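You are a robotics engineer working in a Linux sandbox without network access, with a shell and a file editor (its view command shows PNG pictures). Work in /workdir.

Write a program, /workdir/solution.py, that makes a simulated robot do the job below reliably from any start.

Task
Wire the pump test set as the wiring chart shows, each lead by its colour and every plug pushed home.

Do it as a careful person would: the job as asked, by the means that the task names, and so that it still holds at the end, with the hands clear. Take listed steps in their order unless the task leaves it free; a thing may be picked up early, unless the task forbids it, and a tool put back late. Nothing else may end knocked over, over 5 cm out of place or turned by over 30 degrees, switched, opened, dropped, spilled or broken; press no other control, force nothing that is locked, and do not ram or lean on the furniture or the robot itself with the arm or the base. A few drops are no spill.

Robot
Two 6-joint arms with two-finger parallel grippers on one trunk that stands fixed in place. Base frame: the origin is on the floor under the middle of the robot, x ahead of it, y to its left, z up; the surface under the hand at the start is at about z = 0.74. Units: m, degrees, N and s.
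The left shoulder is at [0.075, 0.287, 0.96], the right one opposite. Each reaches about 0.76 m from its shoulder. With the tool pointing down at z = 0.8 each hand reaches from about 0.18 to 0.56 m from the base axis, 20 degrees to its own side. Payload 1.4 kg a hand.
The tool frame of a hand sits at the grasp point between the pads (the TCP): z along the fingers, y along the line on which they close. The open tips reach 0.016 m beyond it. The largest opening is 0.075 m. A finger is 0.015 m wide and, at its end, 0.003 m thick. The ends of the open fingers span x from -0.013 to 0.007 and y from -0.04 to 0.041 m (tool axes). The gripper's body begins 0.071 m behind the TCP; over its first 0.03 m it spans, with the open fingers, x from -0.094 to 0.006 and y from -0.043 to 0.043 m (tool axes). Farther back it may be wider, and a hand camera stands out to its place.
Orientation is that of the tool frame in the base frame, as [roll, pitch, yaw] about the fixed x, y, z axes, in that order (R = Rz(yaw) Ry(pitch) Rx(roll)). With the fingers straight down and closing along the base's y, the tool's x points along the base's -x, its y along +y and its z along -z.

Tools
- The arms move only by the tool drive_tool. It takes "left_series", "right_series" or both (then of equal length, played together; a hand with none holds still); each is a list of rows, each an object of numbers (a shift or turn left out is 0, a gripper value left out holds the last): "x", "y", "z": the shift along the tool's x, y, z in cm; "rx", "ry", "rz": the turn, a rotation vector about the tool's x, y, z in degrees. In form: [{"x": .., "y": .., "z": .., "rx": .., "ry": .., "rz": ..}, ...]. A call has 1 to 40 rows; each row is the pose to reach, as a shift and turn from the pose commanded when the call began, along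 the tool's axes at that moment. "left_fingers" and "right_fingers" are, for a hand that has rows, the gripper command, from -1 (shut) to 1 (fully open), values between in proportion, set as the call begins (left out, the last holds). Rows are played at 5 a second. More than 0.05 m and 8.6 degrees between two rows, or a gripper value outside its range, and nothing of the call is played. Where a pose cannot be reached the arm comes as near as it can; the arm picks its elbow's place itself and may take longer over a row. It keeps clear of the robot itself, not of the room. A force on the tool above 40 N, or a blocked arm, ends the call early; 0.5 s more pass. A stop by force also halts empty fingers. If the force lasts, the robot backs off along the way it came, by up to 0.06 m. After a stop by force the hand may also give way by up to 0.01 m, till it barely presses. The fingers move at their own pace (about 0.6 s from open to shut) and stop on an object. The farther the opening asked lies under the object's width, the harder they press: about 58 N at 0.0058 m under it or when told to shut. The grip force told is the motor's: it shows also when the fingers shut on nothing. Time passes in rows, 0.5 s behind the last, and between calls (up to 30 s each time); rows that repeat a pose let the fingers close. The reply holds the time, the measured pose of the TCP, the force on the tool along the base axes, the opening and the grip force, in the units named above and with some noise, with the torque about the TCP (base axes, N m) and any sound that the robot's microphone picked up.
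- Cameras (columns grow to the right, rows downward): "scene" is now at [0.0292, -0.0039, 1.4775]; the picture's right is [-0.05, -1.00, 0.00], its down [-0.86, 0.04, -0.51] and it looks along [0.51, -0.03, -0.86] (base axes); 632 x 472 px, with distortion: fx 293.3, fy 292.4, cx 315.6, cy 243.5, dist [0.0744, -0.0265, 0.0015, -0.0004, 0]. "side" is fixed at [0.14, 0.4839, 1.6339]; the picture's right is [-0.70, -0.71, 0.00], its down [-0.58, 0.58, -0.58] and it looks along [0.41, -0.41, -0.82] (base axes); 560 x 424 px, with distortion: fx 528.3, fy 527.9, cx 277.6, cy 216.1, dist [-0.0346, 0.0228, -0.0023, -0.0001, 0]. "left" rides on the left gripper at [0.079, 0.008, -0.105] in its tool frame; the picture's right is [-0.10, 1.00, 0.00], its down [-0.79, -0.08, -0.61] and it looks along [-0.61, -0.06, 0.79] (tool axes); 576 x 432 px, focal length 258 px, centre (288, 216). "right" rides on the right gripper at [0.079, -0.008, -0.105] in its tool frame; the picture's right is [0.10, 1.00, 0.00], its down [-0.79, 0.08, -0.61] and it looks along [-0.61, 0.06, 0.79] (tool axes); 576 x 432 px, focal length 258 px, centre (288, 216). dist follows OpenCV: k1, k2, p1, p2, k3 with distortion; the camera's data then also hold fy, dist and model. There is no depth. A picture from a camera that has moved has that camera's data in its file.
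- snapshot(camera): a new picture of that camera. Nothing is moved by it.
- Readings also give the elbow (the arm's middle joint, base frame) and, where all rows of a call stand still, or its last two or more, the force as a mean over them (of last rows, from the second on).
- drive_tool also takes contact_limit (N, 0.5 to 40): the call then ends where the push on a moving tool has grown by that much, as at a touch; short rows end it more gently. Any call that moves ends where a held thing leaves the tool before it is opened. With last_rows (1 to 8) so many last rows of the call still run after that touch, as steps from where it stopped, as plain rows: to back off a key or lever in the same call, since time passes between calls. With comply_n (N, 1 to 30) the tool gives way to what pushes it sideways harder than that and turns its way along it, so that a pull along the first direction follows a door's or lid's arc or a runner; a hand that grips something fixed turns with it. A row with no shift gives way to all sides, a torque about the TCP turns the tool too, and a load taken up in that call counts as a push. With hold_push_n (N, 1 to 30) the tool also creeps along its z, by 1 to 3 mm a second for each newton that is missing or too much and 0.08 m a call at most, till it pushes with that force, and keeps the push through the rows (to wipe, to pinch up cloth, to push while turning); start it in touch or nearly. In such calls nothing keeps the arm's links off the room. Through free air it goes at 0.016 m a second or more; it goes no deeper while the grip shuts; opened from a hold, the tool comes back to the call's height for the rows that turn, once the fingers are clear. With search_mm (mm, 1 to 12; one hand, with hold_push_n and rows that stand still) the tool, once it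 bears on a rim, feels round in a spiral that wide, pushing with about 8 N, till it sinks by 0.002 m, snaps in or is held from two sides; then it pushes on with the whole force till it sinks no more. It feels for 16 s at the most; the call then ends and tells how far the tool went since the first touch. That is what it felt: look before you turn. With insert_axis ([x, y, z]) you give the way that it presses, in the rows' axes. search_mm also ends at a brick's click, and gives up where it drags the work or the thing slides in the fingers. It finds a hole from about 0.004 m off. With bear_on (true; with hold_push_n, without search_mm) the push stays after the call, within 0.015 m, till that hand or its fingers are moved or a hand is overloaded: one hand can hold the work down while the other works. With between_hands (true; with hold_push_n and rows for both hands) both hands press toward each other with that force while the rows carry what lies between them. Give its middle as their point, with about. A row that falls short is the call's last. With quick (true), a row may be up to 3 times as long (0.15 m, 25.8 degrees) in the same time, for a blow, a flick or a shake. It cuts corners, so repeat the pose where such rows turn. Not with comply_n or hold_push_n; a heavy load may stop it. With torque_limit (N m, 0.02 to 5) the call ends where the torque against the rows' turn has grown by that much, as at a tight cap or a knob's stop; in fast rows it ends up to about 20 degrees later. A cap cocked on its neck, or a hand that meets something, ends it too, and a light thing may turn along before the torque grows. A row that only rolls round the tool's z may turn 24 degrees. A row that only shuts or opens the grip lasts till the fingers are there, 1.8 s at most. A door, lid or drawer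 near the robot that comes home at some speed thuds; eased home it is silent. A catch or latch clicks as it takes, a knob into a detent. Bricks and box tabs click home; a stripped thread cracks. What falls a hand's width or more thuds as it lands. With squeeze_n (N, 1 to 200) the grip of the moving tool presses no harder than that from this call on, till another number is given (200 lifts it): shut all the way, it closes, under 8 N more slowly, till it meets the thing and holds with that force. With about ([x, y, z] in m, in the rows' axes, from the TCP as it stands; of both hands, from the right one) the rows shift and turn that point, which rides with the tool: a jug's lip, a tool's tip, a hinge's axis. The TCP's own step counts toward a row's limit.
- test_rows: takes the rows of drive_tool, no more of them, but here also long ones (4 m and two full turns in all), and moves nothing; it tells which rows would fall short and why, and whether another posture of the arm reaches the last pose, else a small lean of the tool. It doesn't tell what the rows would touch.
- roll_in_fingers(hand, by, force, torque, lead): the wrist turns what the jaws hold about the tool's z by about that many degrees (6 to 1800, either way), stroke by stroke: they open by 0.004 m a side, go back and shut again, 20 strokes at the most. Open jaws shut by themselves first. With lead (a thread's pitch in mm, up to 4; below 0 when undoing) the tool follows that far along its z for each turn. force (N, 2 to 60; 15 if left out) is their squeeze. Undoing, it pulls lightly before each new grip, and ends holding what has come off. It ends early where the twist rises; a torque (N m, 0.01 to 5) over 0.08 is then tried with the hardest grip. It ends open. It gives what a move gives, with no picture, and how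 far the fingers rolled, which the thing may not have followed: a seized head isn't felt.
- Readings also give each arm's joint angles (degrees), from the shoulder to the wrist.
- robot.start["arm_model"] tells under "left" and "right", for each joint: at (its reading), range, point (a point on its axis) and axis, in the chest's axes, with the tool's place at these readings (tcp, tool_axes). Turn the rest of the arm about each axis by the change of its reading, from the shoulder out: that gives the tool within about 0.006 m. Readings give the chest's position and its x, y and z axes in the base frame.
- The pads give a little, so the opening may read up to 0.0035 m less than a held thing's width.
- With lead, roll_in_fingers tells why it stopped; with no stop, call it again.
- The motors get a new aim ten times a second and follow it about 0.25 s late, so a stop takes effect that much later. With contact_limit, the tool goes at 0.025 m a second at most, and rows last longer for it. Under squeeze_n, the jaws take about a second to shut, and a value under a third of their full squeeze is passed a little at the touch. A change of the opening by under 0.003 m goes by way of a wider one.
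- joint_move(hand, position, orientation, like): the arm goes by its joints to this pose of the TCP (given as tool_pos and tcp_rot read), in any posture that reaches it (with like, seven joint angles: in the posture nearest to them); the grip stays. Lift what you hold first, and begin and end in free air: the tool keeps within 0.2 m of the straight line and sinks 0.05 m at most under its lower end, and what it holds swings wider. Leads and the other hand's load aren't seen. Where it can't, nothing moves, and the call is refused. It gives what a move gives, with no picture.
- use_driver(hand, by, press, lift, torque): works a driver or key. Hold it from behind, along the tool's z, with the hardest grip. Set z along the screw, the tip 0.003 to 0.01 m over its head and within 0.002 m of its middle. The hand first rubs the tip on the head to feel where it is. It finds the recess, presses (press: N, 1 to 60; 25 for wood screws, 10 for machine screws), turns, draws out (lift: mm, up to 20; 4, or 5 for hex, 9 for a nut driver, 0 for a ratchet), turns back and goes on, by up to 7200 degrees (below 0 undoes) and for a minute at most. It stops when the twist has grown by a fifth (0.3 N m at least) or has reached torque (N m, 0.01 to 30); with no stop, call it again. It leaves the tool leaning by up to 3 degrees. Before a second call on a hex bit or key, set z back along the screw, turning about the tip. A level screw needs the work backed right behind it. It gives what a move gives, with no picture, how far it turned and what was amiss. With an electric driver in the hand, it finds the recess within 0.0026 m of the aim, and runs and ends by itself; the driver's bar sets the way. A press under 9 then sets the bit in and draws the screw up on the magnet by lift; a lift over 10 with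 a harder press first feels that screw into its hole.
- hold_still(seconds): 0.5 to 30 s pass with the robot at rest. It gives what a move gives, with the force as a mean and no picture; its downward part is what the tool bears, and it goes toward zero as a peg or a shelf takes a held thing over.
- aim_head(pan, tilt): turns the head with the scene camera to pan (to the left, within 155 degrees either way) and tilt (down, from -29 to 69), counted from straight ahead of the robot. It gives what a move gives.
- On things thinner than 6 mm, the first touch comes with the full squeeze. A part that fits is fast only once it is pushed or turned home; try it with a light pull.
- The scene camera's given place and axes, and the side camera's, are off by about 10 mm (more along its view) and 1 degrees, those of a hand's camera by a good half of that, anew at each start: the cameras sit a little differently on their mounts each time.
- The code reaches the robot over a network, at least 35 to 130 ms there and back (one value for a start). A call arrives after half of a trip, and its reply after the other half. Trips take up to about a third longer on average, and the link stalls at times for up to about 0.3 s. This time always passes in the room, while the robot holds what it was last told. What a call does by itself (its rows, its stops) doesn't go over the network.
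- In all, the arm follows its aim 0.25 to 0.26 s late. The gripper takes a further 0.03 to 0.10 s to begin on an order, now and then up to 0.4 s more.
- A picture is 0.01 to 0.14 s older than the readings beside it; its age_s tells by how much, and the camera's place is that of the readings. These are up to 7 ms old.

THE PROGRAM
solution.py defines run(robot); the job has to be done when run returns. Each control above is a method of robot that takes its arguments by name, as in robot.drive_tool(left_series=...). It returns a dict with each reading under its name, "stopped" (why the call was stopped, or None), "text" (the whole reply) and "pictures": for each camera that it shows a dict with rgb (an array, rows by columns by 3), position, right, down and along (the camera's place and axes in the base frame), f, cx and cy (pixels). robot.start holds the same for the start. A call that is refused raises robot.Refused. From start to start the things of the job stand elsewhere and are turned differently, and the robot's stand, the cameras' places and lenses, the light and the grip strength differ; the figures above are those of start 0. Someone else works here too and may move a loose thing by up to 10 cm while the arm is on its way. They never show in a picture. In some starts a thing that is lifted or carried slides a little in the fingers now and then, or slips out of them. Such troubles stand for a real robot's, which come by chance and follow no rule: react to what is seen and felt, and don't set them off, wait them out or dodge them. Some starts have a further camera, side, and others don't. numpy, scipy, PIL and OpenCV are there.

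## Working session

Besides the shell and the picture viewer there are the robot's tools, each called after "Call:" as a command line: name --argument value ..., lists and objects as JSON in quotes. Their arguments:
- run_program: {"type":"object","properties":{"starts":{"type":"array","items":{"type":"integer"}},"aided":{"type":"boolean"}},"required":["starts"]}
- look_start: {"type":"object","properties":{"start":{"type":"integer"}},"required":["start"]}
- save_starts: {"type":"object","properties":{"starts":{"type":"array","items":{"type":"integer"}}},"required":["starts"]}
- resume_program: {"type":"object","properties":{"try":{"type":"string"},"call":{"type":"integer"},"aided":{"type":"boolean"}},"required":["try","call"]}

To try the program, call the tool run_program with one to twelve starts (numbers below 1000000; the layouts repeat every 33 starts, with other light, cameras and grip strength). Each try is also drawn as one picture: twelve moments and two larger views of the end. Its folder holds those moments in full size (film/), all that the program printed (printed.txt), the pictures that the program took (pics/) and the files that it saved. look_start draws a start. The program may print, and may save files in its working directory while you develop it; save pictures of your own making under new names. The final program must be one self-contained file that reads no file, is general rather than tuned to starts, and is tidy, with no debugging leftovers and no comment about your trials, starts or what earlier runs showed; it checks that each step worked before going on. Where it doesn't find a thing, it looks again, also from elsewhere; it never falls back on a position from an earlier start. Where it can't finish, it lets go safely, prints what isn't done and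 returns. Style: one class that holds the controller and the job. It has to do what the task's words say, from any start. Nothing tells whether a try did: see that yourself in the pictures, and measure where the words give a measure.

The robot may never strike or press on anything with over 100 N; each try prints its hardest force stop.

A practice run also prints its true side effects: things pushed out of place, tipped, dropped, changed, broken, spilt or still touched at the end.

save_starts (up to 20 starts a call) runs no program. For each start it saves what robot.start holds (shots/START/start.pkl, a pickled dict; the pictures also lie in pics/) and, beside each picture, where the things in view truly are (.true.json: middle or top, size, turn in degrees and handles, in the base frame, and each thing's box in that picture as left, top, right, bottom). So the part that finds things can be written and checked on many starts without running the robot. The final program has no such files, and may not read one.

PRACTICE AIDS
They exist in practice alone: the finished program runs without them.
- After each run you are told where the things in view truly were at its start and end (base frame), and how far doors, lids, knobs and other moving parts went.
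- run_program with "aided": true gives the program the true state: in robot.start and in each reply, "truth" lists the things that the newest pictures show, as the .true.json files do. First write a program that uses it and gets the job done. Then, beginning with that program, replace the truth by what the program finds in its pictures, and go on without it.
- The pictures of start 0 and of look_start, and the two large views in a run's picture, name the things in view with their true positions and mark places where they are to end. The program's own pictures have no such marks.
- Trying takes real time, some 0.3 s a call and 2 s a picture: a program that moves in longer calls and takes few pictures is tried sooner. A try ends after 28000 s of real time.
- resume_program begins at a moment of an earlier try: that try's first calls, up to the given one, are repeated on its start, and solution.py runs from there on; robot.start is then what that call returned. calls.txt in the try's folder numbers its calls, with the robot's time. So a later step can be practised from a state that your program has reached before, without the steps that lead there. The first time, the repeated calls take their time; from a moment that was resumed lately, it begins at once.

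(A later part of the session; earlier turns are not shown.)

```bash
cd /workdir; cat build.sh; cat src/p5_job.py
```

```text
#!/bin/bash
cd /workdir; cat src/p*.py > v/dev.py; grep -v '^ *self\.debug' v/dev.py > v/final.py
if [ "$1" = final ]; then cp v/final.py solution.py; else cat v/dev.py dev/wrap.py > solution.py; fi
python3 -m py_compile solution.py && wc -l solution.py

    # ------------------------------------------------------------------ surveying

    def socket_pose(self, socket):
        return self.box_pose(socket.box) @ frame((0, socket.y, 0))

    def open_sockets(self, colour):
        return [socket for socket in self.sockets if socket.colour == colour and not socket.done]

    def find_boxes(self):
        """Calibrate both cameras, find the three boxes, and learn which socket is which."""
        spots = (("left", 0.26, "ARRAY"), ("left", 0.03, "CONTROLLER"),
                 ("right", -0.29, "MOTOR"), ("right", -0.06, "CONTROLLER"))
        for again, (x, shift) in enumerate(((0.38, 0), (0.35, 0.06), (0.35, -0.06), (0.38, 0.12),
                                            (0.38, -0.12))):
            for hand, y, expected in spots:
                self.attempt(self.travel, hand, hand_frame((x, y + shift, 0.88), tilt=48))
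                view, arm = self.look(hand), self.arms[hand]
                if arm.mount is arm.told_mount and not self.calibrate(view):
                    continue
                self.place(view)
                for name in PANELS if again else [expected]:
                    if name not in self.boxes:
                        self.find_panel(view, name)
                for box in self.boxes.values():
                    self.learn_panel(view, box)
            if len(self.boxes) == len(PANELS) and all(
                    arm.mount is not arm.told_mount for arm in self.arms.values()):
                break
        else:
            raise Setback("the boxes were not all found")
        for colour, ends in CHART.items():
            for name, label in ends:
                box = self.boxes[name]
                self.sockets.append(Record(colour=colour, box=box, label=label, done=False, out=0,
                                           y=PANELS[name][1][box.labels.index(label)]))

    def face(self):
        """The x of the controller's panel, and the y that parts the two groups of leads."""
        pose = self.box_pose(self.boxes["CONTROLLER"])
        inner = {side: [side * self.socket_pose(socket)[1, 3] for socket in self.sockets
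                        if socket.box.name == "CONTROLLER" and self.side(socket.colour) == side]
                 for side in (1, -1)}
        return pose[0, 3], (min(inner[1]) - min(inner[-1])) / 2

    def side(self, colour):
        """1 for a lead that leaves the controller to the left, -1 for one to the right."""
        ys = {name == "CONTROLLER": self.box_pose(self.boxes[name])[1, 3] for name, _ in CHART[colour]}
        return 1 if ys[False] > ys[True] else -1

    def loose(self, colour):
        """The known loose plugs of a lead, from the middle of the bench outward."""
        return sorted((plug for plug in self.plugs if plug.colour == colour),
                      key=lambda plug: self.side(colour) * plug.pose[1, 3])

    def look_from(self, hand, pose):
        """A view with open fingers from a tool pose, or from as near to it as the hand gets."""
        self.set_gap(hand, FULL_GAP)
        self.attempt(self.travel, hand, self.within_reach(hand, pose))
        return self.look(hand)

    def look_down(self, hand, x, y, yaw=0):
        """Look at the bench from above, and note where it is bare."""
        view = self.look_from(hand, hand_frame((x, y, 0.9), yaw))
        for box in self.boxes.values() if not any(socket.done for socket in self.sockets) else ():
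            self.learn_panel(view, box)
        for pose, low, high in self.blocks():
            self.blank(view, carry(pose, corners(np.subtract(low, 0.003), np.add(high, 0.003))))
        pixels, shown = self.bench_pixels(view)
        self.clutter[shown] = sample(self.foreign(view), pixels)[shown]
        return view

    def survey(self, colours, hints=(), yaw=0, thorough=False):
        """Find the loose plugs of these colours: near the hints first, then all over the bench."""
        (face, divide), side = self.face(), self.side(colours[0])
        rounds = ((0.06, 0.07), (0.18, 0.07), (0.18, 0.45)), ((0.07, 0.48), (0.06, 0.27), (0.18, 0.27))
        low, high = (face - 0.18, divide - LEAD), (face - 0.06, divide + LEAD)
        spots = [(side, *np.clip((x + 0.03, y), low, high)) for x, y in hints]
        spots += [(half, face - back, divide + half * out)
                  for places in rounds for half in (side, -side) for back, out in places]
        for half, x, y in spots:
            wanted = [colour for colour in colours if len(self.open_sockets(colour)) > sum(
                plug.clear > CERTAIN for plug in self.loose(colour))]
            if not wanted and not thorough:
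                return
            hand = HANDS[half < 0] if HANDS[half < 0] in self.hands else self.hands[0]
            if SIDE[hand] * (y - divide) > -0.1 or len(self.hands) == 2:
                view = self.look_down(hand, x, y, yaw)
                for colour in wanted:
                    self.note_plugs(colour, self.find_plugs(view, colour))

    def forget(self, *colours):
        self.plugs = [plug for plug in self.plugs if plug.colour not in colours]

    def note_plugs(self, colour, found):
        """Keep the clearest sightings of a colour, one for each of its loose plugs."""
        def near(plug, others, distance):
            return sum(other.colour == colour and norm(middle(other.pose) - middle(plug.pose)) < distance
                       for other in others)

        kept, divide = [], self.face()[1]
        for plug in found:
            plug.clear -= 0.15 * max(0, near(plug, self.ghosts, 0.025) - 1)
            plug.clear -= 0.5 * ramp(abs(middle(plug.pose)[1] - divide) - LEAD, 0.08, 0.16)
            plug.clear -= sum(norm(middle(plug.pose) - self.socket_pose(socket)[:3, 3]) > LEAD
                              for socket in self.sockets if socket.colour == colour and socket.done)
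        for plug in sorted(found + self.loose(colour), key=lambda plug: -plug.clear):
            if plug.clear > LIKELY and not near(plug, kept, 0.06 if plug.clear > CERTAIN else 0.25):
                kept.append(plug)
        self.forget(colour)
        self.plugs += kept[:len(self.open_sockets(colour))]

    # ------------------------------------------------------------------ planning

    def grasp_pose(self, turn=0, roll=0, tilt=TILT):
        """The tool's pose in a lying plug's frame, with the fingertips on the bench."""
        reach = OVERHANG - 0.009 if tilt == TILT else BODY / 2
        pose = frame((-reach, 0, 0), turn, roll) @ hand_frame((-0.009 * tilt / TILT, 0, 0), tilt=tilt)
        drop = self.fingertip_level(pose, 2 * PLUG_RADIUS) + PLUG_RADIUS
        return frame(carry(frame(yaw=turn), (0, drop * np.tan(np.radians(roll)), -drop))) @ pose

    def insertion_roll(self, hand, socket):
        """The best roll about the pin for pushing a plug home with this hand: (cost, roll)."""
        options, grasp = [], self.grasp_pose()
        for roll in np.array([0, -10, -20, -30, 10]) * SIDE[hand]:
            home = self.socket_pose(socket) @ frame(roll=roll)
            angles, margin = self.inverse(hand, home @ grasp)
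            pressed = self.pressing(hand, angles, inv(grasp)[:3, 3], 30 * home[:3, 0])
            margin = min(margin, self.margin(hand, pressed) + 3,
                         self.inverse(hand, raised(home @ grasp, 0.03, 0.05), angles)[1])
            options.append((abs(roll) / 5 + max(0, 12 - margin) + 100 * (margin < 3), roll))
        return min(options)

    def awkwardness(self, hand, pose):
        """What it costs to come down to a tool pose, by the room and the joints' margin."""
        poses, points = [raised(pose, height) for height in (0, 0.02, 0.04, 0.06)], self.hand_points(PICK_GAP)
        room = min(self.clearances(poses, points).min(), carry(pose, points)[:, 0].min() - STAND)
        margin = min(self.inverse(hand, pose)[1] for pose in poses[::3]) if room > 0.003 else 0
        if margin <= 2:
            return np.inf
        across = 150 * max(0, -SIDE[hand] * pose[1, 3] - 0.12)
        on_cable = 30 * (self.clearances(poses, points, STIFF_CABLE).min() < 0.003)
        return max(0, 18 - 1500 * room) + max(0, 10 - margin) + across + on_cable

    def choose_grasp(self, job):
        """The cheapest hand and grasp for a job; with some, the plug can only be laid elsewhere.

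        The option without a hand stands for towing the plug away from the boxes first.
        """
        def surcharge(option):
            if not option.hand:
                return 0
            option.pose = self.grasp_pose(option.turn, option.lean, option.tilt)
            return self.awkwardness(option.hand, on_bench(job.plug.pose) @ option.pose)

        options = []
        if middle(job.plug.pose)[0] > self.face()[0] - 0.09:
            options.append(Record(hand=None, cost=TOWING + self.trouble[job.name, "towed"]))
        for hand in self.hands:
            if job.socket:
                onward, roll = self.insertion_roll(hand, job.socket)
            else:
                onward, roll = 60 * (SIDE[hand] != self.side(job.plug.colour)), 0
            for tilt, lean, turn in product((TILT, 10), (0, -8, 8, -15, 15, -22, 22), (0, -15, 15, 180)):
                direct = bool(job.socket) and tilt == TILT and turn != 180 and abs(lean) < 10 and onward < 100
                kinds = (job.name, hand, direct), (job.name, hand, tilt, turn)
                cost = abs(lean) / 4 + (lean / 10) ** 2 + min(abs(turn), 30) / 4
                cost += 4 * ((tilt == TILT) == (turn == 180)) + sum(self.trouble[kind] for kind in kinds)
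                options.append(Record(hand=hand, direct=direct, turn=turn, tilt=tilt, lean=lean, roll=roll,
                                      kinds=kinds, cost=cost + (25 if job.socket and not direct else onward)))
        return cheapest(options, surcharge)

    def choose_hold(self, view, plug):
        """Where and how to hold a plug's cable in order to tow it, and how far; or None."""
        def surcharge(option):
            pose = on_bench(option.spot) @ option.pose
            return sum(self.awkwardness(option.hand, raised(pose, 0, back)) for back in (0, option.back))

        tint, face, options = self.tint(view, plug.colour), self.face()[0], []
        others = self.foreign(view) * (cv2.dilate(tint, np.ones((5, 5))) < 0.6)
        patch = np.mgrid[-0.012:0.013:0.002, -0.016:0.017:0.002, 0:1][..., 0].T
        for distance, spot in enumerate(self.trace(view, tint, plug.pose)[1:-2:2]):
            shown = self.on_cable(view, tint, carry(spot, patch[7:10])).max()
            crowded = sample(others, project(view, carry(spot, patch))).mean()
            back = min(middle(plug.pose)[0] + 0.16, spot[0, 3] + 0.19) - face
            for hand, tilt, turn in product(self.hands, (10, TILT), (0, 180)) if shown > 0.35 else ():
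                options.append(Record(hand=hand, spot=spot, back=back, alone=crowded < 0.05,
                                      pose=frame((BODY / 2, 0, 0)) @ self.grasp_pose(turn, 0, tilt),
                                      cost=4 * distance + 40 * crowded - 30 * shown + tilt / 10))
        return cheapest(options, surcharge)

    def resting_place(self, grasp, wish):
        """A bare place near a wished one where a plug can be laid down and taken up again."""
        def surcharge(option):
            return self.awkwardness(grasp.hand, option.pose @ held) + min(
                self.awkwardness(hand, option.pose @ self.grasp_pose()) for hand in HANDS)

        (face, divide), options = self.face(), []
        held = self.grasp_pose(180 * (grasp.turn == 180), 0, grasp.tilt)
        patch = np.mgrid[-0.07:0.03:0.003, -0.024:0.025:0.003, 0:1].reshape(3, -1).T
        facing = heading(wish) if abs(heading(wish)) < 100 else np.sign(heading(wish)) * 90
        for back, shift, ease in product(np.arange(0.07, 0.215, 0.01), np.arange(-0.15, 0.151, 0.015),
                                         (1, 1.25, 0.75, 0.5, 0)):
            pose = frame((face - back, wish[1, 3] + shift, TABLE + PLUG_RADIUS), facing * ease)
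            cells = (carry(pose, patch) - BENCH[0, 0])[None, :, 1::-1] / CELL
            cost = ((face - back - wish[0, 3]) / 0.03) ** 2 + 200 * abs(shift) + 15 * abs(1 - ease)
            cost += 500 * max(0, face - 0.215 - carry(pose, (-0.045, 0, 0))[0])
            cost += 1000 * max(0, abs(pose[1, 3] - divide) - LEAD)
            options.append(Record(pose=pose, cost=cost + 100 * sample(self.clutter, cells).mean()))
        best = cheapest(options, surcharge)
        if not best:
            raise Setback("there is no place to lay the plug down")
        return best.pose, best.pose @ held

    def overhangs(self, socket):
        """Tells if a plug in this socket would be in the way over a loose plug of another lead."""
        rear = carry(self.socket_pose(socket), (-BODY, 0, 0))
        return any(plug.colour != socket.colour and norm((middle(plug.pose) - rear)[:2]) < 0.06
                   for plug in self.plugs)

    def jobs(self, colour):
        """What could be done next with a lead; the lowest rank is the most pressing.

        A finished lead loops over the bench, and a plug lifted from under the loop would hook it.
        So each lead is first drawn out to its own side. Then the leads are plugged in one by one,
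        those near the boxes first, and the controller's end before the other, unless the other
        lies so far out that it would be dragged through the things there. A socket waits while
        another lead's plug lies under it.
        """
        (face, divide), side, plugs = self.face(), self.side(colour), self.loose(colour)
        sockets = sorted(self.open_sockets(colour), key=lambda socket: socket.box.name != "CONTROLLER")
        if not plugs:
            return
        if len(sockets) == 1:
            yield Record(rank=-30, plug=plugs[0], socket=sockets[0], name=(colour, "last"))
            return
        ends = [0, 1] if len(plugs) == 2 else [int(side * plugs[0].pose[1, 0] > 0)]
        x, draws = plugs[0].pose[0, 3], self.draws.count(colour)
        rank = -20 if draws > 1 and self.draws[-1] == colour else 100 * (face - x)
        first = side * (plugs[-1].pose[1, 3] - divide) > LEAD + 0.08
        for end, plug in zip(ends, plugs):
            yield Record(rank=rank + 45 * (end != first) + 40 * self.overhangs(sockets[end]), plug=plug,
                         socket=sockets[end], name=(colour, end))
        lacking = min(end * (LEAD - 0.02) - side * (plug.pose[1, 3] - divide)
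                      for end, plug in zip(ends, plugs))
        if ends[-1] and lacking > 0.025 and draws < 4:
            place = (x + plugs[-1].pose[0, 3]) / 2, divide + side * (LEAD - 0.005), 0
            yield Record(rank=-9 - 30 * (face - x), plug=plugs[-1], socket=None, name=(colour, "draw"),
< truncated lines 253-387 >
...se Setback(f"there is no room to take hold of the {colour} lead")
        hand, spot = hold.hand, hold.spot
        self.set_gap(hand, PICK_GAP)
        self.travel(hand, raised(on_bench(spot) @ hold.pose, 0.065))
        for height in (0.03, 0.014):
            spot = self.follow_cable(hand, colour, spot)
            self.settle(hand, raised(on_bench(spot) @ hold.pose, height), 0.003)
        self.land(hand, TABLE)
        self.debug9 = plug, hold, spot
        # Another lead between the fingers has to slide through them, or it would be pulled out.
        self.set_gap(hand, 0 if hold.alone else 0.012)
        self.move(hand, raised(self.pose(hand), -0.003, hold.back), pace=0.4)

    def clear_hand(self, hand):
        """Set down what is held, open the fingers and rise clear of the leads."""
        if self.holding(hand) and self.fingertip_level(self.pose(hand), 0) > TABLE + 0.015:
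            self.attempt(self.land, hand, TABLE + 0.005)
        self.set_gap(hand, max(self.gap(hand), PICK_GAP))
        pose = self.pose(hand)
        if pose[2, 3] < TABLE + 0.07:
            self.move(hand, raised(pose, TABLE + 0.085 - pose[2, 3]))

    # ------------------------------------------------------------------ plugging in

    def see_panel(self, view, box, panel=None):
        """A panel behind the plugs in it: searched for, or followed from a pose that is known."""
        for socket in self.sockets:
            if socket.done and socket.box is box:
                pose = self.box_pose(box) if panel is None else panel
                self.blank(view, carry(pose @ frame((0, socket.y, 0)), corners(*PLUG_BLOCK)))
        if panel is None:
            return self.learn_panel(view, box)
        seen, _, share = self.fit_panel(view, box, panel, doubt(3, 1), reaches=(6, 4, 3, 2, 1.5, 1.5))
        self.debug7 = view, Record(pose=seen, clear=share)
        return seen if share > 0.5 else panel

    def wiggle(self, hand, tip, panel, force, lean):
        """Push or pull a plug along its pin, leaning to all sides in turn so that it does not jam.

        A pushed plug buckles up or down in the fingers, so the first lean is against that.
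        """
        step = 0.004 * np.sign(force)
        lean *= 1 if carry(inv(panel) @ self.pose(hand), tip)[2] < -0.0005 else -1
        stages = [(step, force, *sideways) for sideways in ((0, lean), (5, 0), (0, -lean), (-5, 0))]
        self.push(hand, tip, panel, stages + [(step / 2, 0, 0, 0)])
        self.debug6 = force, carry(inv(panel) @ self.pose(hand), tip)[0], carry(inv(panel) @ self.pose(hand), tip)[2:]

    def press_home(self, hand, tip, panel, heard):
        """Push a pin that has found its hole on, harder and harder; tells if it snapped home."""
        for force, lean, least in SHOVES:
            if "snap" not in self.sounds[heard:] and carry(inv(panel) @ self.pose(hand), tip)[0] > least:
                self.wiggle(hand, tip, panel, force, lean)
        if "snap" in self.sounds[heard:]:
            self.wiggle(hand, tip, panel, 20, 5)
        return "snap" in self.sounds[heard:]

    def leave_socket(self, hand):
        self.set_gap(hand, PICK_GAP)
        self.move(hand, raised(self.pose(hand), 0.02, 0.008), raised(self.pose(hand), 0.05, 0.03))

    def insert(self, hand, socket, grip, roll):
        """Bring a held plug to its socket and push it in until it snaps home."""
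        def aim(standoff, side=0.0, up=0.0):
            return panel @ frame((-PIN - standoff, socket.y + side, up), roll=roll) @ inv(grip)

        def tip():
            return carry(grip, (PIN, 0, 0))

        def depth():
            return carry(inv(panel) @ self.pose(hand), tip())[0]

        def watch(known):
            if not self.holding(hand):
                raise Setback(f"the {socket.colour} plug slipped out of the fingers")
            view = self.look(hand)
            seen = self.follow_grip(view, socket.colour, grip, plane)
            self.blank(view, carry(view.tool @ seen, corners(*PLUG_BLOCK)))
            return self.see_panel(view, socket.box, known), seen

        grasp, heard = self.grasp_pose(), len(self.sounds)
        # The plane's slope weighs the height at which the plug was gripped against how far ahead.
        ahead, _, height = carry(grasp @ grip, GRIP_POINT)
        plane = inv(grasp) @ frame((ahead, 0, np.clip(height, -0.006, 0.001) - 0.001), tilt=25)
        for standoff, side, up in ((0.035, 0, 0.08), (0.06, 0.03, 0.09), (0.06, -0.03, 0.06)):
            panel = self.box_pose(socket.box)
            self.travel(hand, aim(standoff, side, up), tip()[None])
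            panel, grip = watch(None)
            if panel is not None:
                break
        else:
            raise Setback(f"the {socket.box.name} panel was not recognised")
        self.move(hand, aim(0.02, up=0.02))
        for side, up in np.array(FEELING) / 1000:
            self.settle(hand, aim(0.01), 0.003, tip())
            panel, grip = watch(panel)
            self.debug6 = 'grip', (grasp @ grip)[0, 3], (grasp @ plane)[[0, 2], 3]
            if not -0.009 < (grasp @ grip)[0, 3] < 0.011:
                break
            self.settle(hand, aim(0.006, side, up), 0.0012, tip())
            self.debug6 = 'before', depth(), carry(inv(panel) @ self.pose(hand), tip())[1:] - [socket.y, 0]
            self.push(hand, tip(), panel, [(advance, force, 0, 0) for advance, force in PROBE], 0.6)
            self.debug6 = 'felt', depth(), carry(inv(panel) @ self.pose(hand), tip())[1:] - [socket.y, 0]
            if self.press_home(hand, tip(), panel, heard):
                socket.done, socket.out = True, 0
                return self.leave_socket(hand)
            if depth() < 0.007:
                # The pin stands on the panel, which tells where along the line of sight it is.
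                plane = plane @ frame((0, 0, 0.5 * np.clip(depth() - 0.0005, -0.01, 0.005)))
            else:
                self.wiggle(hand, tip(), panel, -8, 7)
            if depth() > 0.007:
                # The pin is wedged in its hole; a new grip takes the strain off it.
                socket.done = True
                self.leave_socket(hand)
                self.inspect(socket.box)
                return socket.done and self.reseat(socket)
            back = max(depth(), 0) + 0.012
            self.push(hand, tip(), panel, ((-back / 2, -8, 0, 0), (-back, 0, 0, 0)))
        self.move(hand, aim(0.035, up=0.03))
        raise Setback(f"the {socket.colour} plug did not go into its socket")

    def inspect(self, box):
        """See from above how far each plug stands out of a box; a socket without one is open again."""
        x, y, _ = self.box_pose(box)[:3, 3]
        checks = [Record(socket=socket, seen=False, outs=[])
                  for socket in self.sockets if socket.box is box and socket.done]
        for back, shift in ((0.075, 0), (0.06, 0.05), (0.09, -0.05)):
            doubtful = [check for check in checks if not check.outs or np.mean(check.outs) > 0.0015]
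            if not doubtful:
                break
            view = self.look_from(HANDS[int(y < self.face()[1])],
                                  hand_frame((x - back, y + shift, 0.9), tilt=10))
            panel = self.spot_panel(view, box)
            for check in doubtful:
                home = (panel[0] if panel else self.box_pose(box)) @ frame((0, check.socket.y, 0))
                cov = doubt((8, 1, 0.5) if panel else 8, (20, 2, 2))
                found = self.match_plug(view, self.cues(view, check.socket.colour), home, cov,
                                        [np.eye(4)], [0], 0.016)
                self.debug4 = view, found
                self.debug8 = check.socket.colour, bool(panel), ((inv(home) @ found.pose)[:3, 3] * 1000).round(1)
                deep, aside, _ = (inv(home) @ found.pose)[:3, 3]
                if panel and max(deep, abs(aside)) > 0.005:
                    continue
                if found.clear > FAINT + 0.2 and self.colour_of(view, found.pose) == check.socket.colour:
                    check.seen = True
                    check.outs += [-deep] if panel else []
        for check in checks:
            check.socket.done, check.socket.out = check.seen, np.mean(check.outs or 0)

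    def reseat(self, socket):
        """Grip a plug that stands partly out of its socket, and push it home."""
        _, roll, hand = min((*self.insertion_roll(hand, socket), hand) for hand in HANDS)
        grasp = self.grasp_pose()
        held = frame((-socket.out, socket.y, 0), roll=roll) @ grasp
        self.set_gap(hand, PICK_GAP)
        self.travel(hand, raised(self.box_pose(socket.box) @ held, 0.07, 0.04))
        panel = self.see_panel(self.look(hand), socket.box)
        if panel is None:
            raise Setback(f"the {socket.box.name} panel was not recognised")
        self.settle(hand, raised(panel @ held, 0.022, 0.008), 0.002)
        panel = self.see_panel(self.look(hand), socket.box, panel)
        self.settle(hand, panel @ held, 0.0015)
        self.set_gap(hand, 0)
        if GRIP_GAPS[0] < self.gap(hand) < GRIP_GAPS[1]:
            self.press_home(hand, carry(inv(grasp), (PIN, 0, 0)), panel, len(self.sounds))
        self.leave_socket(hand)

    # ------------------------------------------------------------------ the job

    def attempt(self, step, *arguments):
        """Carry out a step and give its result, or say why it failed and give False."""
        try:
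            return step(*arguments)
        except (Setback, np.linalg.LinAlgError) as setback:
            print(f"Setback: {setback}.")
            return False

    def wished_place(self, job):
        """Where to lay a job's plug down; one that keeps springing back is turned anew each time."""
        if not job.socket:
            return job.wish
        share = 1 if job.grasp.direct else (1, 0.5, -1, 0)[self.trouble[job.name, "laid"] % 4]
        self.trouble[job.name, "laid"] += self.holding(job.grasp.hand) and not job.grasp.direct
        return frame(job.plug.pose[:3, 3], share * heading(job.plug.pose))

    def bring_out(self, job):
        """Tow a job's plug to where it can be gripped, and find what is then loose of its lead."""
        colour = job.plug.colour
        hints = [plug.pose[:2, 3] - (0.08, 0) for plug in self.loose(colour)]
        self.trouble.update({job.name: 9, (job.name, "towed"): 15})
        self.attempt(self.tow, job.plug)
        for hand in self.hands:
            self.attempt(self.clear_hand, hand)
        self.forget(colour)
        self.survey([colour], hints)

    def carry_out(self, job):
        """Take a plug to its socket or to a better place, and find what is then loose of its lead."""
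        if not job.grasp.hand:
            return self.bring_out(job)
        plug, grasp, colour, hand = job.plug, job.grasp, job.plug.colour, job.grasp.hand
        others = [other.pose[:2, 3] for other in self.loose(colour) if other is not plug]
        grip = self.attempt(self.pick, plug, grasp)
        self.trouble[job.name] += 3 if grip is None else 9
        if grip is False:
            self.trouble.update(dict(zip(grasp.kinds, (7, 5))))
        elif grip is not None and grasp.direct:
            self.attempt(self.insert, hand, job.socket, grip, grasp.roll)
        done, laid = bool(job.socket) and job.socket.done, False
        for wish in (self.wished_place(job), plug.pose):
            if laid is False and self.holding(hand) and not done:
                laid = self.attempt(self.lay_down, grasp, wish)
        if laid is not False and not job.socket:
            if colour in self.draws and len(self.hands) == 2 and SIDE[hand] == self.side(colour):
                self.pull_apart(hand)
            self.draws.append(colour)
        self.attempt(self.clear_hand, hand)
        place = self.socket_pose(job.socket) if done else plug.pose if laid is False else laid
        reach = 0.36 if done else 0.46
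        hints = [(x, np.clip(y, place[1, 3] - reach, place[1, 3] + reach)) for x, y in others]
        self.survey([colour], ([] if done else [middle(place)[:2]]) + hints)

    def pull_apart(self, hand):
        """While a hand holds a lead that was dragged before, draw those of the other side off it."""
        colours = [colour for colour in CHART
                   if self.side(colour) != SIDE[hand] and len(self.open_sockets(colour)) == 2]
        if colours:
            self.hands = (HANDS[hand == "left"],)
            self.forget(*colours)
            self.survey(colours)
            self.draw_out(colours)
            self.hands = HANDS

    def draw_out(self, colours):
        """Draw these leads out to their own sides; tells if any was handled."""
        for count in range(2 * len(colours) + 1):
            job = self.next_job([job for colour in colours for job in self.jobs(colour) if not job.socket])
            if not job:
                break
            self.carry_out(job)
        return count > 0

    def plug_in(self):
        """Do one job after another; where none is left but a socket is open, search anew."""
        searches = [-20, 20, 0]
        for _ in range(30):
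            missing = [colour for colour in CHART if self.open_sockets(colour)]
            job = self.next_job([job for colour in missing for job in self.jobs(colour)])
            if job:
                self.carry_out(job)
            elif missing and searches:
                self.forget(*missing)
                self.survey(missing, yaw=searches.pop())
            else:
                break

    def wire(self):
        self.find_boxes()
        self.survey(list(CHART), thorough=True)
        for _ in range(3):
            if self.draw_out(list(CHART)):
                self.forget(*CHART)
                self.survey(list(CHART))
        for allowed in (0.0017, 0.0023, 0.003, None):
            self.plug_in()
            for box in self.boxes.values():
                self.inspect(box)
            faults = [socket for socket in self.sockets if not socket.done or socket.out > (allowed or 0.003)]
            if not faults or not allowed:
                return not faults
            for socket in faults:
                if socket.done:
                    self.attempt(self.reseat, socket)

    def work(self):
        finished, self.hands = self.attempt(self.wire), HANDS
        for step, hand in product((self.clear_hand, self.park), HANDS):
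            self.attempt(step, hand)
        if finished:
            print("All five leads are plugged in as the chart shows.")
        elif not self.sockets:
            print("Not done: no lead is plugged in.")
        for socket in self.sockets:
            if not finished and (not socket.done or socket.out > 0.003):
                label = socket.label.replace("*", "+").replace("_", "-")
                print(f"Not done: the {socket.colour} plug is not home in {socket.box.name} {label}.")


def run(robot):
    Wiring(robot).work()
```

```bash
cd /workdir; sed -n 250,392p src/p5_job.py; ls runs/047_start429 | head -20; ls runs/047_start429 | wc -l; grep "^10[0-7][0-9] " runs/047_start429/log.txt | cut -c1-200 | head -70
```

```text
    def next_job(self, jobs):
        """The most pressing of these jobs that can be done, with its grasp, or None."""
        best, jobs = None, [job for job in jobs if self.trouble[job.name] < HOPELESS]
        for job in jobs:
            job.rank += self.trouble[job.name]
        for job in sorted(jobs, key=lambda job: job.rank):
            if best and best.rank <= job.rank:
                break
            job.grasp = self.choose_grasp(job)
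            job.rank += job.grasp.cost / 5 if job.grasp else np.inf
            if job.rank < (best.rank if best else np.inf):
                best = job
        return best

    # ------------------------------------------------------------------ handling

    def land(self, hand, level):
        """Lower the fingertips to the bench, expected at that level; tells if they rest on it."""
        def above():
            return self.fingertip_level(self.pose(hand), self.gap(hand)) - level

        for drop in [np.clip(above() - 0.002, 0.0035, 0.05)] + [0.0035] * 10:
            pose = self.pose(hand)
            rows = self.path([pose, raised(pose, -drop)], 0.14)
            self.play(hand, [inv(pose) @ row for row in rows], contact_limit=15)
            if self.reply[hand + "_force"][2] > 4.5 or self.reply["stopped"]:
                return True
            if above() < -0.016:
                self.settle(hand, raised(self.pose(hand), -above()), 0.001)
                return False
        raise Setback(f"the {hand} hand did not get down to the bench")

    def learn_bench(self, hand, plug):
        """Improve the calibration by fingertips that rest on the bench beside a plug."""
        def height(state):
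            pose = self.correction(hand, self.angles(hand), state) @ self.read_pose(hand)
            return np.array([self.fingertip_level(pose, self.gap(hand)) - TABLE])

        seen = inv(self.pose(hand)) @ plug.pose
        self.learn(hand, 0.002 ** 2, height)
        plug.pose = frame((self.pose(hand) @ seen)[:3, 3], heading(self.pose(hand) @ seen))

    def straddle(self, plug, grasp):
        """Set the open fingers down on both sides of a plug, again if they are too far off."""
        def offset():
            centre = frame(GRIP_POINT)
            return (inv(plug.pose @ centre) @ self.pose(hand) @ inv(grasp.pose) @ centre)[:3, 3]

        hand, shift = grasp.hand, np.array([-0.004, 0])
        for slack in (0, 0.001, 0.002, 0.003):
            self.settle(hand, raised(plug.pose @ frame((*shift, 0)) @ grasp.pose, 0.014), 0.0015)
            landed = self.land(hand, plug.pose[2, 3] - PLUG_RADIUS)
            shift = 0.7 * (shift - offset()[:2])
            self.follow_plug(hand, plug, 0.009, landed)
            error = np.abs(offset())
            self.debug5 = offset(), shift
            if landed and error[2] < 0.001:
                self.learn_bench(hand, plug)
            allowed = (0.0035 + slack, 0.0035, 0.0055) if grasp.direct else (
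                0.0065 + slack, 0.0035 + slack, 0.0055 + 3 * slack)
            if np.all(error < allowed):
                return
            self.move(hand, raised(self.pose(hand), 0.018))
            if error[2] > 3 * PLUG_RADIUS:
                break
        raise Setback(f"the fingers did not come down beside the {plug.colour} plug")

    def approach(self, plug, grasp):
        """Come over a plug and see it from there. Tells if it lies as the grasp was planned for."""
        def has_room():
            return self.clearances([plug.pose @ grasp.pose], self.hand_points(PICK_GAP))[0] > 0

        hand, planned = grasp.hand, on_bench(plug.pose)
        self.set_gap(hand, PICK_GAP)
        self.travel(hand, raised(planned @ grasp.pose, 0.065) @ frame((0.01, 0, -0.008)))
        for height, least in ((0.04, LIKELY), (0.022, FAINT + 0.2)):
            plug.pose = planned
            if self.follow_plug(hand, plug, 0.04) > least:
                break
            self.move(hand, raised(planned @ grasp.pose, height))
        else:
            self.forget(plug.colour)
            self.ghosts.append(Record(colour=plug.colour, pose=planned))
            return False
        change = inv(planned) @ plug.pose
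        if np.any(np.abs([*change[:2, 3], heading(change)]) > (0.04, 0.025, 12)) or not has_room():
            return False
        self.settle(hand, raised(plug.pose @ grasp.pose, 0.022), 0.005)
        self.follow_plug(hand, plug, 0.014)
        return has_room()

    def pick(self, plug, grasp):
        """Grasp a lying plug and lift it. Gives its pose in the tool frame, or None if it has moved."""
        if not self.approach(plug, grasp):
            return None
        hand = grasp.hand
        self.straddle(plug, grasp)
        self.set_gap(hand, 0)
        if self.gap(hand) > GRIP_GAPS[1]:
            # A cable is caught beside the plug: grip again just above it.
            self.set_gap(hand, PICK_GAP)
            self.settle(hand, raised(self.pose(hand), 0.0055), 0.001)
            self.set_gap(hand, 0)
        self.forget(plug.colour)
        if not GRIP_GAPS[0] < self.gap(hand) < GRIP_GAPS[1]:
            self.set_gap(hand, PICK_GAP)
            raise Setback(f"the fingers did not close on the {plug.colour} plug alone")
        lying = inv(self.pose(hand)) @ plug.pose
        self.move(hand, raised(self.pose(hand), 0.06))
        pitch = np.degrees(np.arctan2(lying[2, 0], -lying[0, 0]))
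        return frame(lying[:3, 3] * [1, 0, 1]) @ inv(hand_frame((0, 0, 0), tilt=pitch))

    def lay_down(self, grasp, wish):
        """Bring a held plug down on a bare place near a wished one; gives where that is."""
        place, pose = self.resting_place(grasp, wish)
        self.travel(grasp.hand, raised(pose, 0.055))
        self.move(grasp.hand, raised(pose, 0.02), pace=0.5)
        self.land(grasp.hand, TABLE + 0.005)
        return place

    def tow(self, plug):
        """Drag a plug by its cable from the foot of the boxes into the open."""
        (face, divide), colour, y = self.face(), plug.colour, carry(plug.pose, (-0.05, 0, 0))[1]
        hand = self.hands[-int(y < divide)]
        view = self.look_down(hand, face - 0.06, y)
        found = [other for other in self.find_plugs(view, colour)
                 if other.clear > LIKELY and norm(middle(other.pose) - middle(plug.pose)) < 0.04]
        if not found:
            self.ghosts.append(plug)
            raise Setback(f"the {colour} plug is not where it was seen")
        hold = self.choose_hold(view, max(found, key=lambda other: other.clear))
        if not hold:
            raise Setback(f"there is no room to take hold of the {colour} lead")
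        hand, spot = hold.hand, hold.spot
        self.set_gap(hand, PICK_GAP)
        self.travel(hand, raised(on_bench(spot) @ hold.pose, 0.065))
        for height in (0.03, 0.014):
            spot = self.follow_cable(hand, colour, spot)
            self.settle(hand, raised(on_bench(spot) @ hold.pose, height), 0.003)
        self.land(hand, TABLE)
        self.debug9 = plug, hold, spot
        # Another lead between the fingers has to slide through them, or it would be pulled out.
calls.txt
film
film.png
log.txt
m003.pickle
m005.pickle
m008.pickle
m010.pickle
m013.pickle
m015.pickle
m017.pickle
m020.pickle
m022.pickle
m024.pickle
m027.pickle
m029.pickle
m031.pickle
m034.pickle
m036.pickle
m038.pickle
381
1002 t1253 survey 30 red[487 58 y-17]1.09
1003 t1253 JOB ('red', 'last') [487.4 57.7 745.5 y-17.0 p-0.0] CONT P+ left direct turn=15 tilt=37 lean=0 roll=0 cost=16
1007 t1260      see 1007 [490.3 56.1 747.0 y-12.6 p0.4] in tool [ 8.9 -5.8 88.6] 0.58 0.97 red
1009 t1262      see 1009 [486.8 54.4 749.2 y-18.8 p1.4] in tool [-5.6 -6.4 36.8] 0.42 0.62 red
1017 t1269      see 1017 [489.0 54.5 748.8 y-17.4 p0.4] in tool [-19.7  -3.7  26.2] 0.63 0.94 red
1017 t1269      landed [-2.1 -1.1 -0.5] shift [-2.3  0.7] tips 0.742 [-4.1, 0.5, 4.7]
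1018 t1270      gap 0.0118 58.5
1021 t1273      !! stopped in row 2 (left hand): the force on the tool passed its limit a None [-2.3, 4.0, -6.9]
1021 t1273   >> Setback: the left hand met something (stopped in row 2 (left hand): the force on the tool passed its limit at 44 N (the readings are from after the stop); the commanded pose is now the
1024 t1276   >> Setback: the left hand was held back.
1027 t1280   laid [429.6 39.6 746.3 y-17.4 p-0.0] wish [488.3 54.6 748.9 y-17.4 p-0.0]
1029 t1282   done 9
1032 t1286 survey 3 red[395 16 y-40]1.58
1033 t1286 JOB ('red', 'last') [395.0 15.9 744.4 y-40.4 p-0.0] CONT P+ left direct turn=0 tilt=37 lean=0 roll=0 cost=0
1036 t1290      see 1036 [398.7 7.5 745.6 y-40.2 p1.2] in tool [ 2.9 -3.4 87.3] 0.63 1.00 red
1038 t1292      see 1038 [396.2 9.8 748.2 y-41.2 p-0.3] in tool [-3.   1.6 39.1] 0.57 0.99 red
1044 t1297      see 1044 [394.1 14.9 750.5 y-40.4 p0.3] in tool [-17.4   2.1  22.3] 0.53 0.98 red
1044 t1297      landed [-1.3 -1.3 -0.8] shift [ 0.3 -0.5] tips 0.7426 [-2.3, 2.7, 7.4]
1045 t1298      gap 0.0115 57.4
1050 t1302      see 1050 [457.3 101.1 863.9 y-0.4 p-0.4] in tool [-17.5  -0.3  24.3] 0.45 0.00 red
1053 t1305      see 1053 [484.1 104.0 786.9 y1.3 p-1.0] in tool [-17.8  -0.2  24.6] 0.40 0.00 red
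1053 t1305      pan 1053 [510.5 14.3 787.5 y0.8 p0.1] in tool [-36.6 -90.8  38.3] 0.98
1053 t1305      depth grip -0.1 [-22.9  -0.2] [-3.9, 2.7, -0.3] [(0.472, 0.1, 0.785, 91)]
1057 t1308      depth before -5.7 [-0.2 -3.1] [4.0, -2.2, -0.4] [(0.476, 0.101, 0.782, 92)]
1058 t1312      depth felt 11.2 [-1.6 -0.7] [2.4, -1.9, 0.0] [(0.493, 0.1, 0.784, 92)]
1059 t1316      !!  snap [2.1, -0.1, 0.0]
1059 t1316      depth 24 16.1 [1.9] [2.1, -0.1, 0.0] [(0.498, 0.1, 0.785, 89)]
1060 t1320      depth 20 15.5 [1.4] [-3.7, 1.8, -1.2] [(0.498, 0.1, 0.785, 89)]
1062 t1322   done 10
1065 t1325      see 1065 [506.0 295.7 784.7 y0.1 p0.4] in tool [-53.2  23.1 130.4] 0.53 1.00 red
1065 t1325   inspect red True [-1.5  0.2  0.4]
1065 t1325      see 1065 [506.4 253.8 784.5 y0.9 p-0.2] in tool [-53.5 -18.8 130.5] 0.49 0.94 black
1065 t1325   inspect black True [-1.4  0.3  0.1]
1067 t1326      see 1067 [507.1 295.1 784.0 y0.4 p-0.1] in tool [-38.5 -29.8 124.2] 0.56 1.00 red
1067 t1326   inspect red True [-1.   0.1  0.2]
1070 t1333      see 1070 [508.3 104.9 787.7 y0.7 p-0.2] in tool [-51.8  90.3 127.9] 0.55 1.00 red
1070 t1333   inspect red True [-0.4  0.   0.2]
1070 t1333      see 1070 [509.1 65.5 786.3 y2.5 p-2.3] in tool [-52.3  50.9 129.2] 0.55 0.60 black
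1070 t1333   inspect black True [-0.1  0.6 -1. ]
1070 t1333      see 1070 [508.8 4.6 786.9 y1.0 p-0.1] in tool [-52.3 -10.  128.2] 0.49 1.00 brown
1070 t1333   inspect brown True [-1.2 -0.3  0.1]
1070 t1333      see 1070 [510.0 -35.1 786.8 y0.4 p-0.1] in tool [-53.4 -49.7 128.4] 0.50 1.00 blue
1070 t1333   inspect blue True [-0.6 -0.   0.2]
1070 t1333      see 1070 [511.3 -75.2 786.0 y0.1 p-0.9] in tool [-54.7 -89.8 129.1] 0.48 1.00 yellow
1070 t1333   inspect yellow True [ 0.2 -0.1 -0.2]
1072 t1336      see 1072 [514.8 -300.8 783.6 y0.5 p-1.3] in tool [-55.4 -42.1 124.4] 0.55 1.00 brown
1072 t1336   inspect brown True [ 0.1 -0.  -0.3]
1072 t1336      see 1072 [512.6 -216.6 784.0 y1.0 p-0.1] in tool [-53.4  42.  122.9] 0.53 0.55 blue
1072 t1336   inspect blue True [-1.2  0.1  0.3]
1072 t1336      see 1072 [513.6 -258.4 784.0 y0.9 p-0.3] in tool [-54.4   0.3 123.5] 0.63 1.00 yellow
1072 t1336   inspect yellow True [-0.7  0.4  0.2]
1072 t1336   done 10
1072 t1336   done 10
1073 t1339   >> All five leads are plugged in as the chart shows.
```

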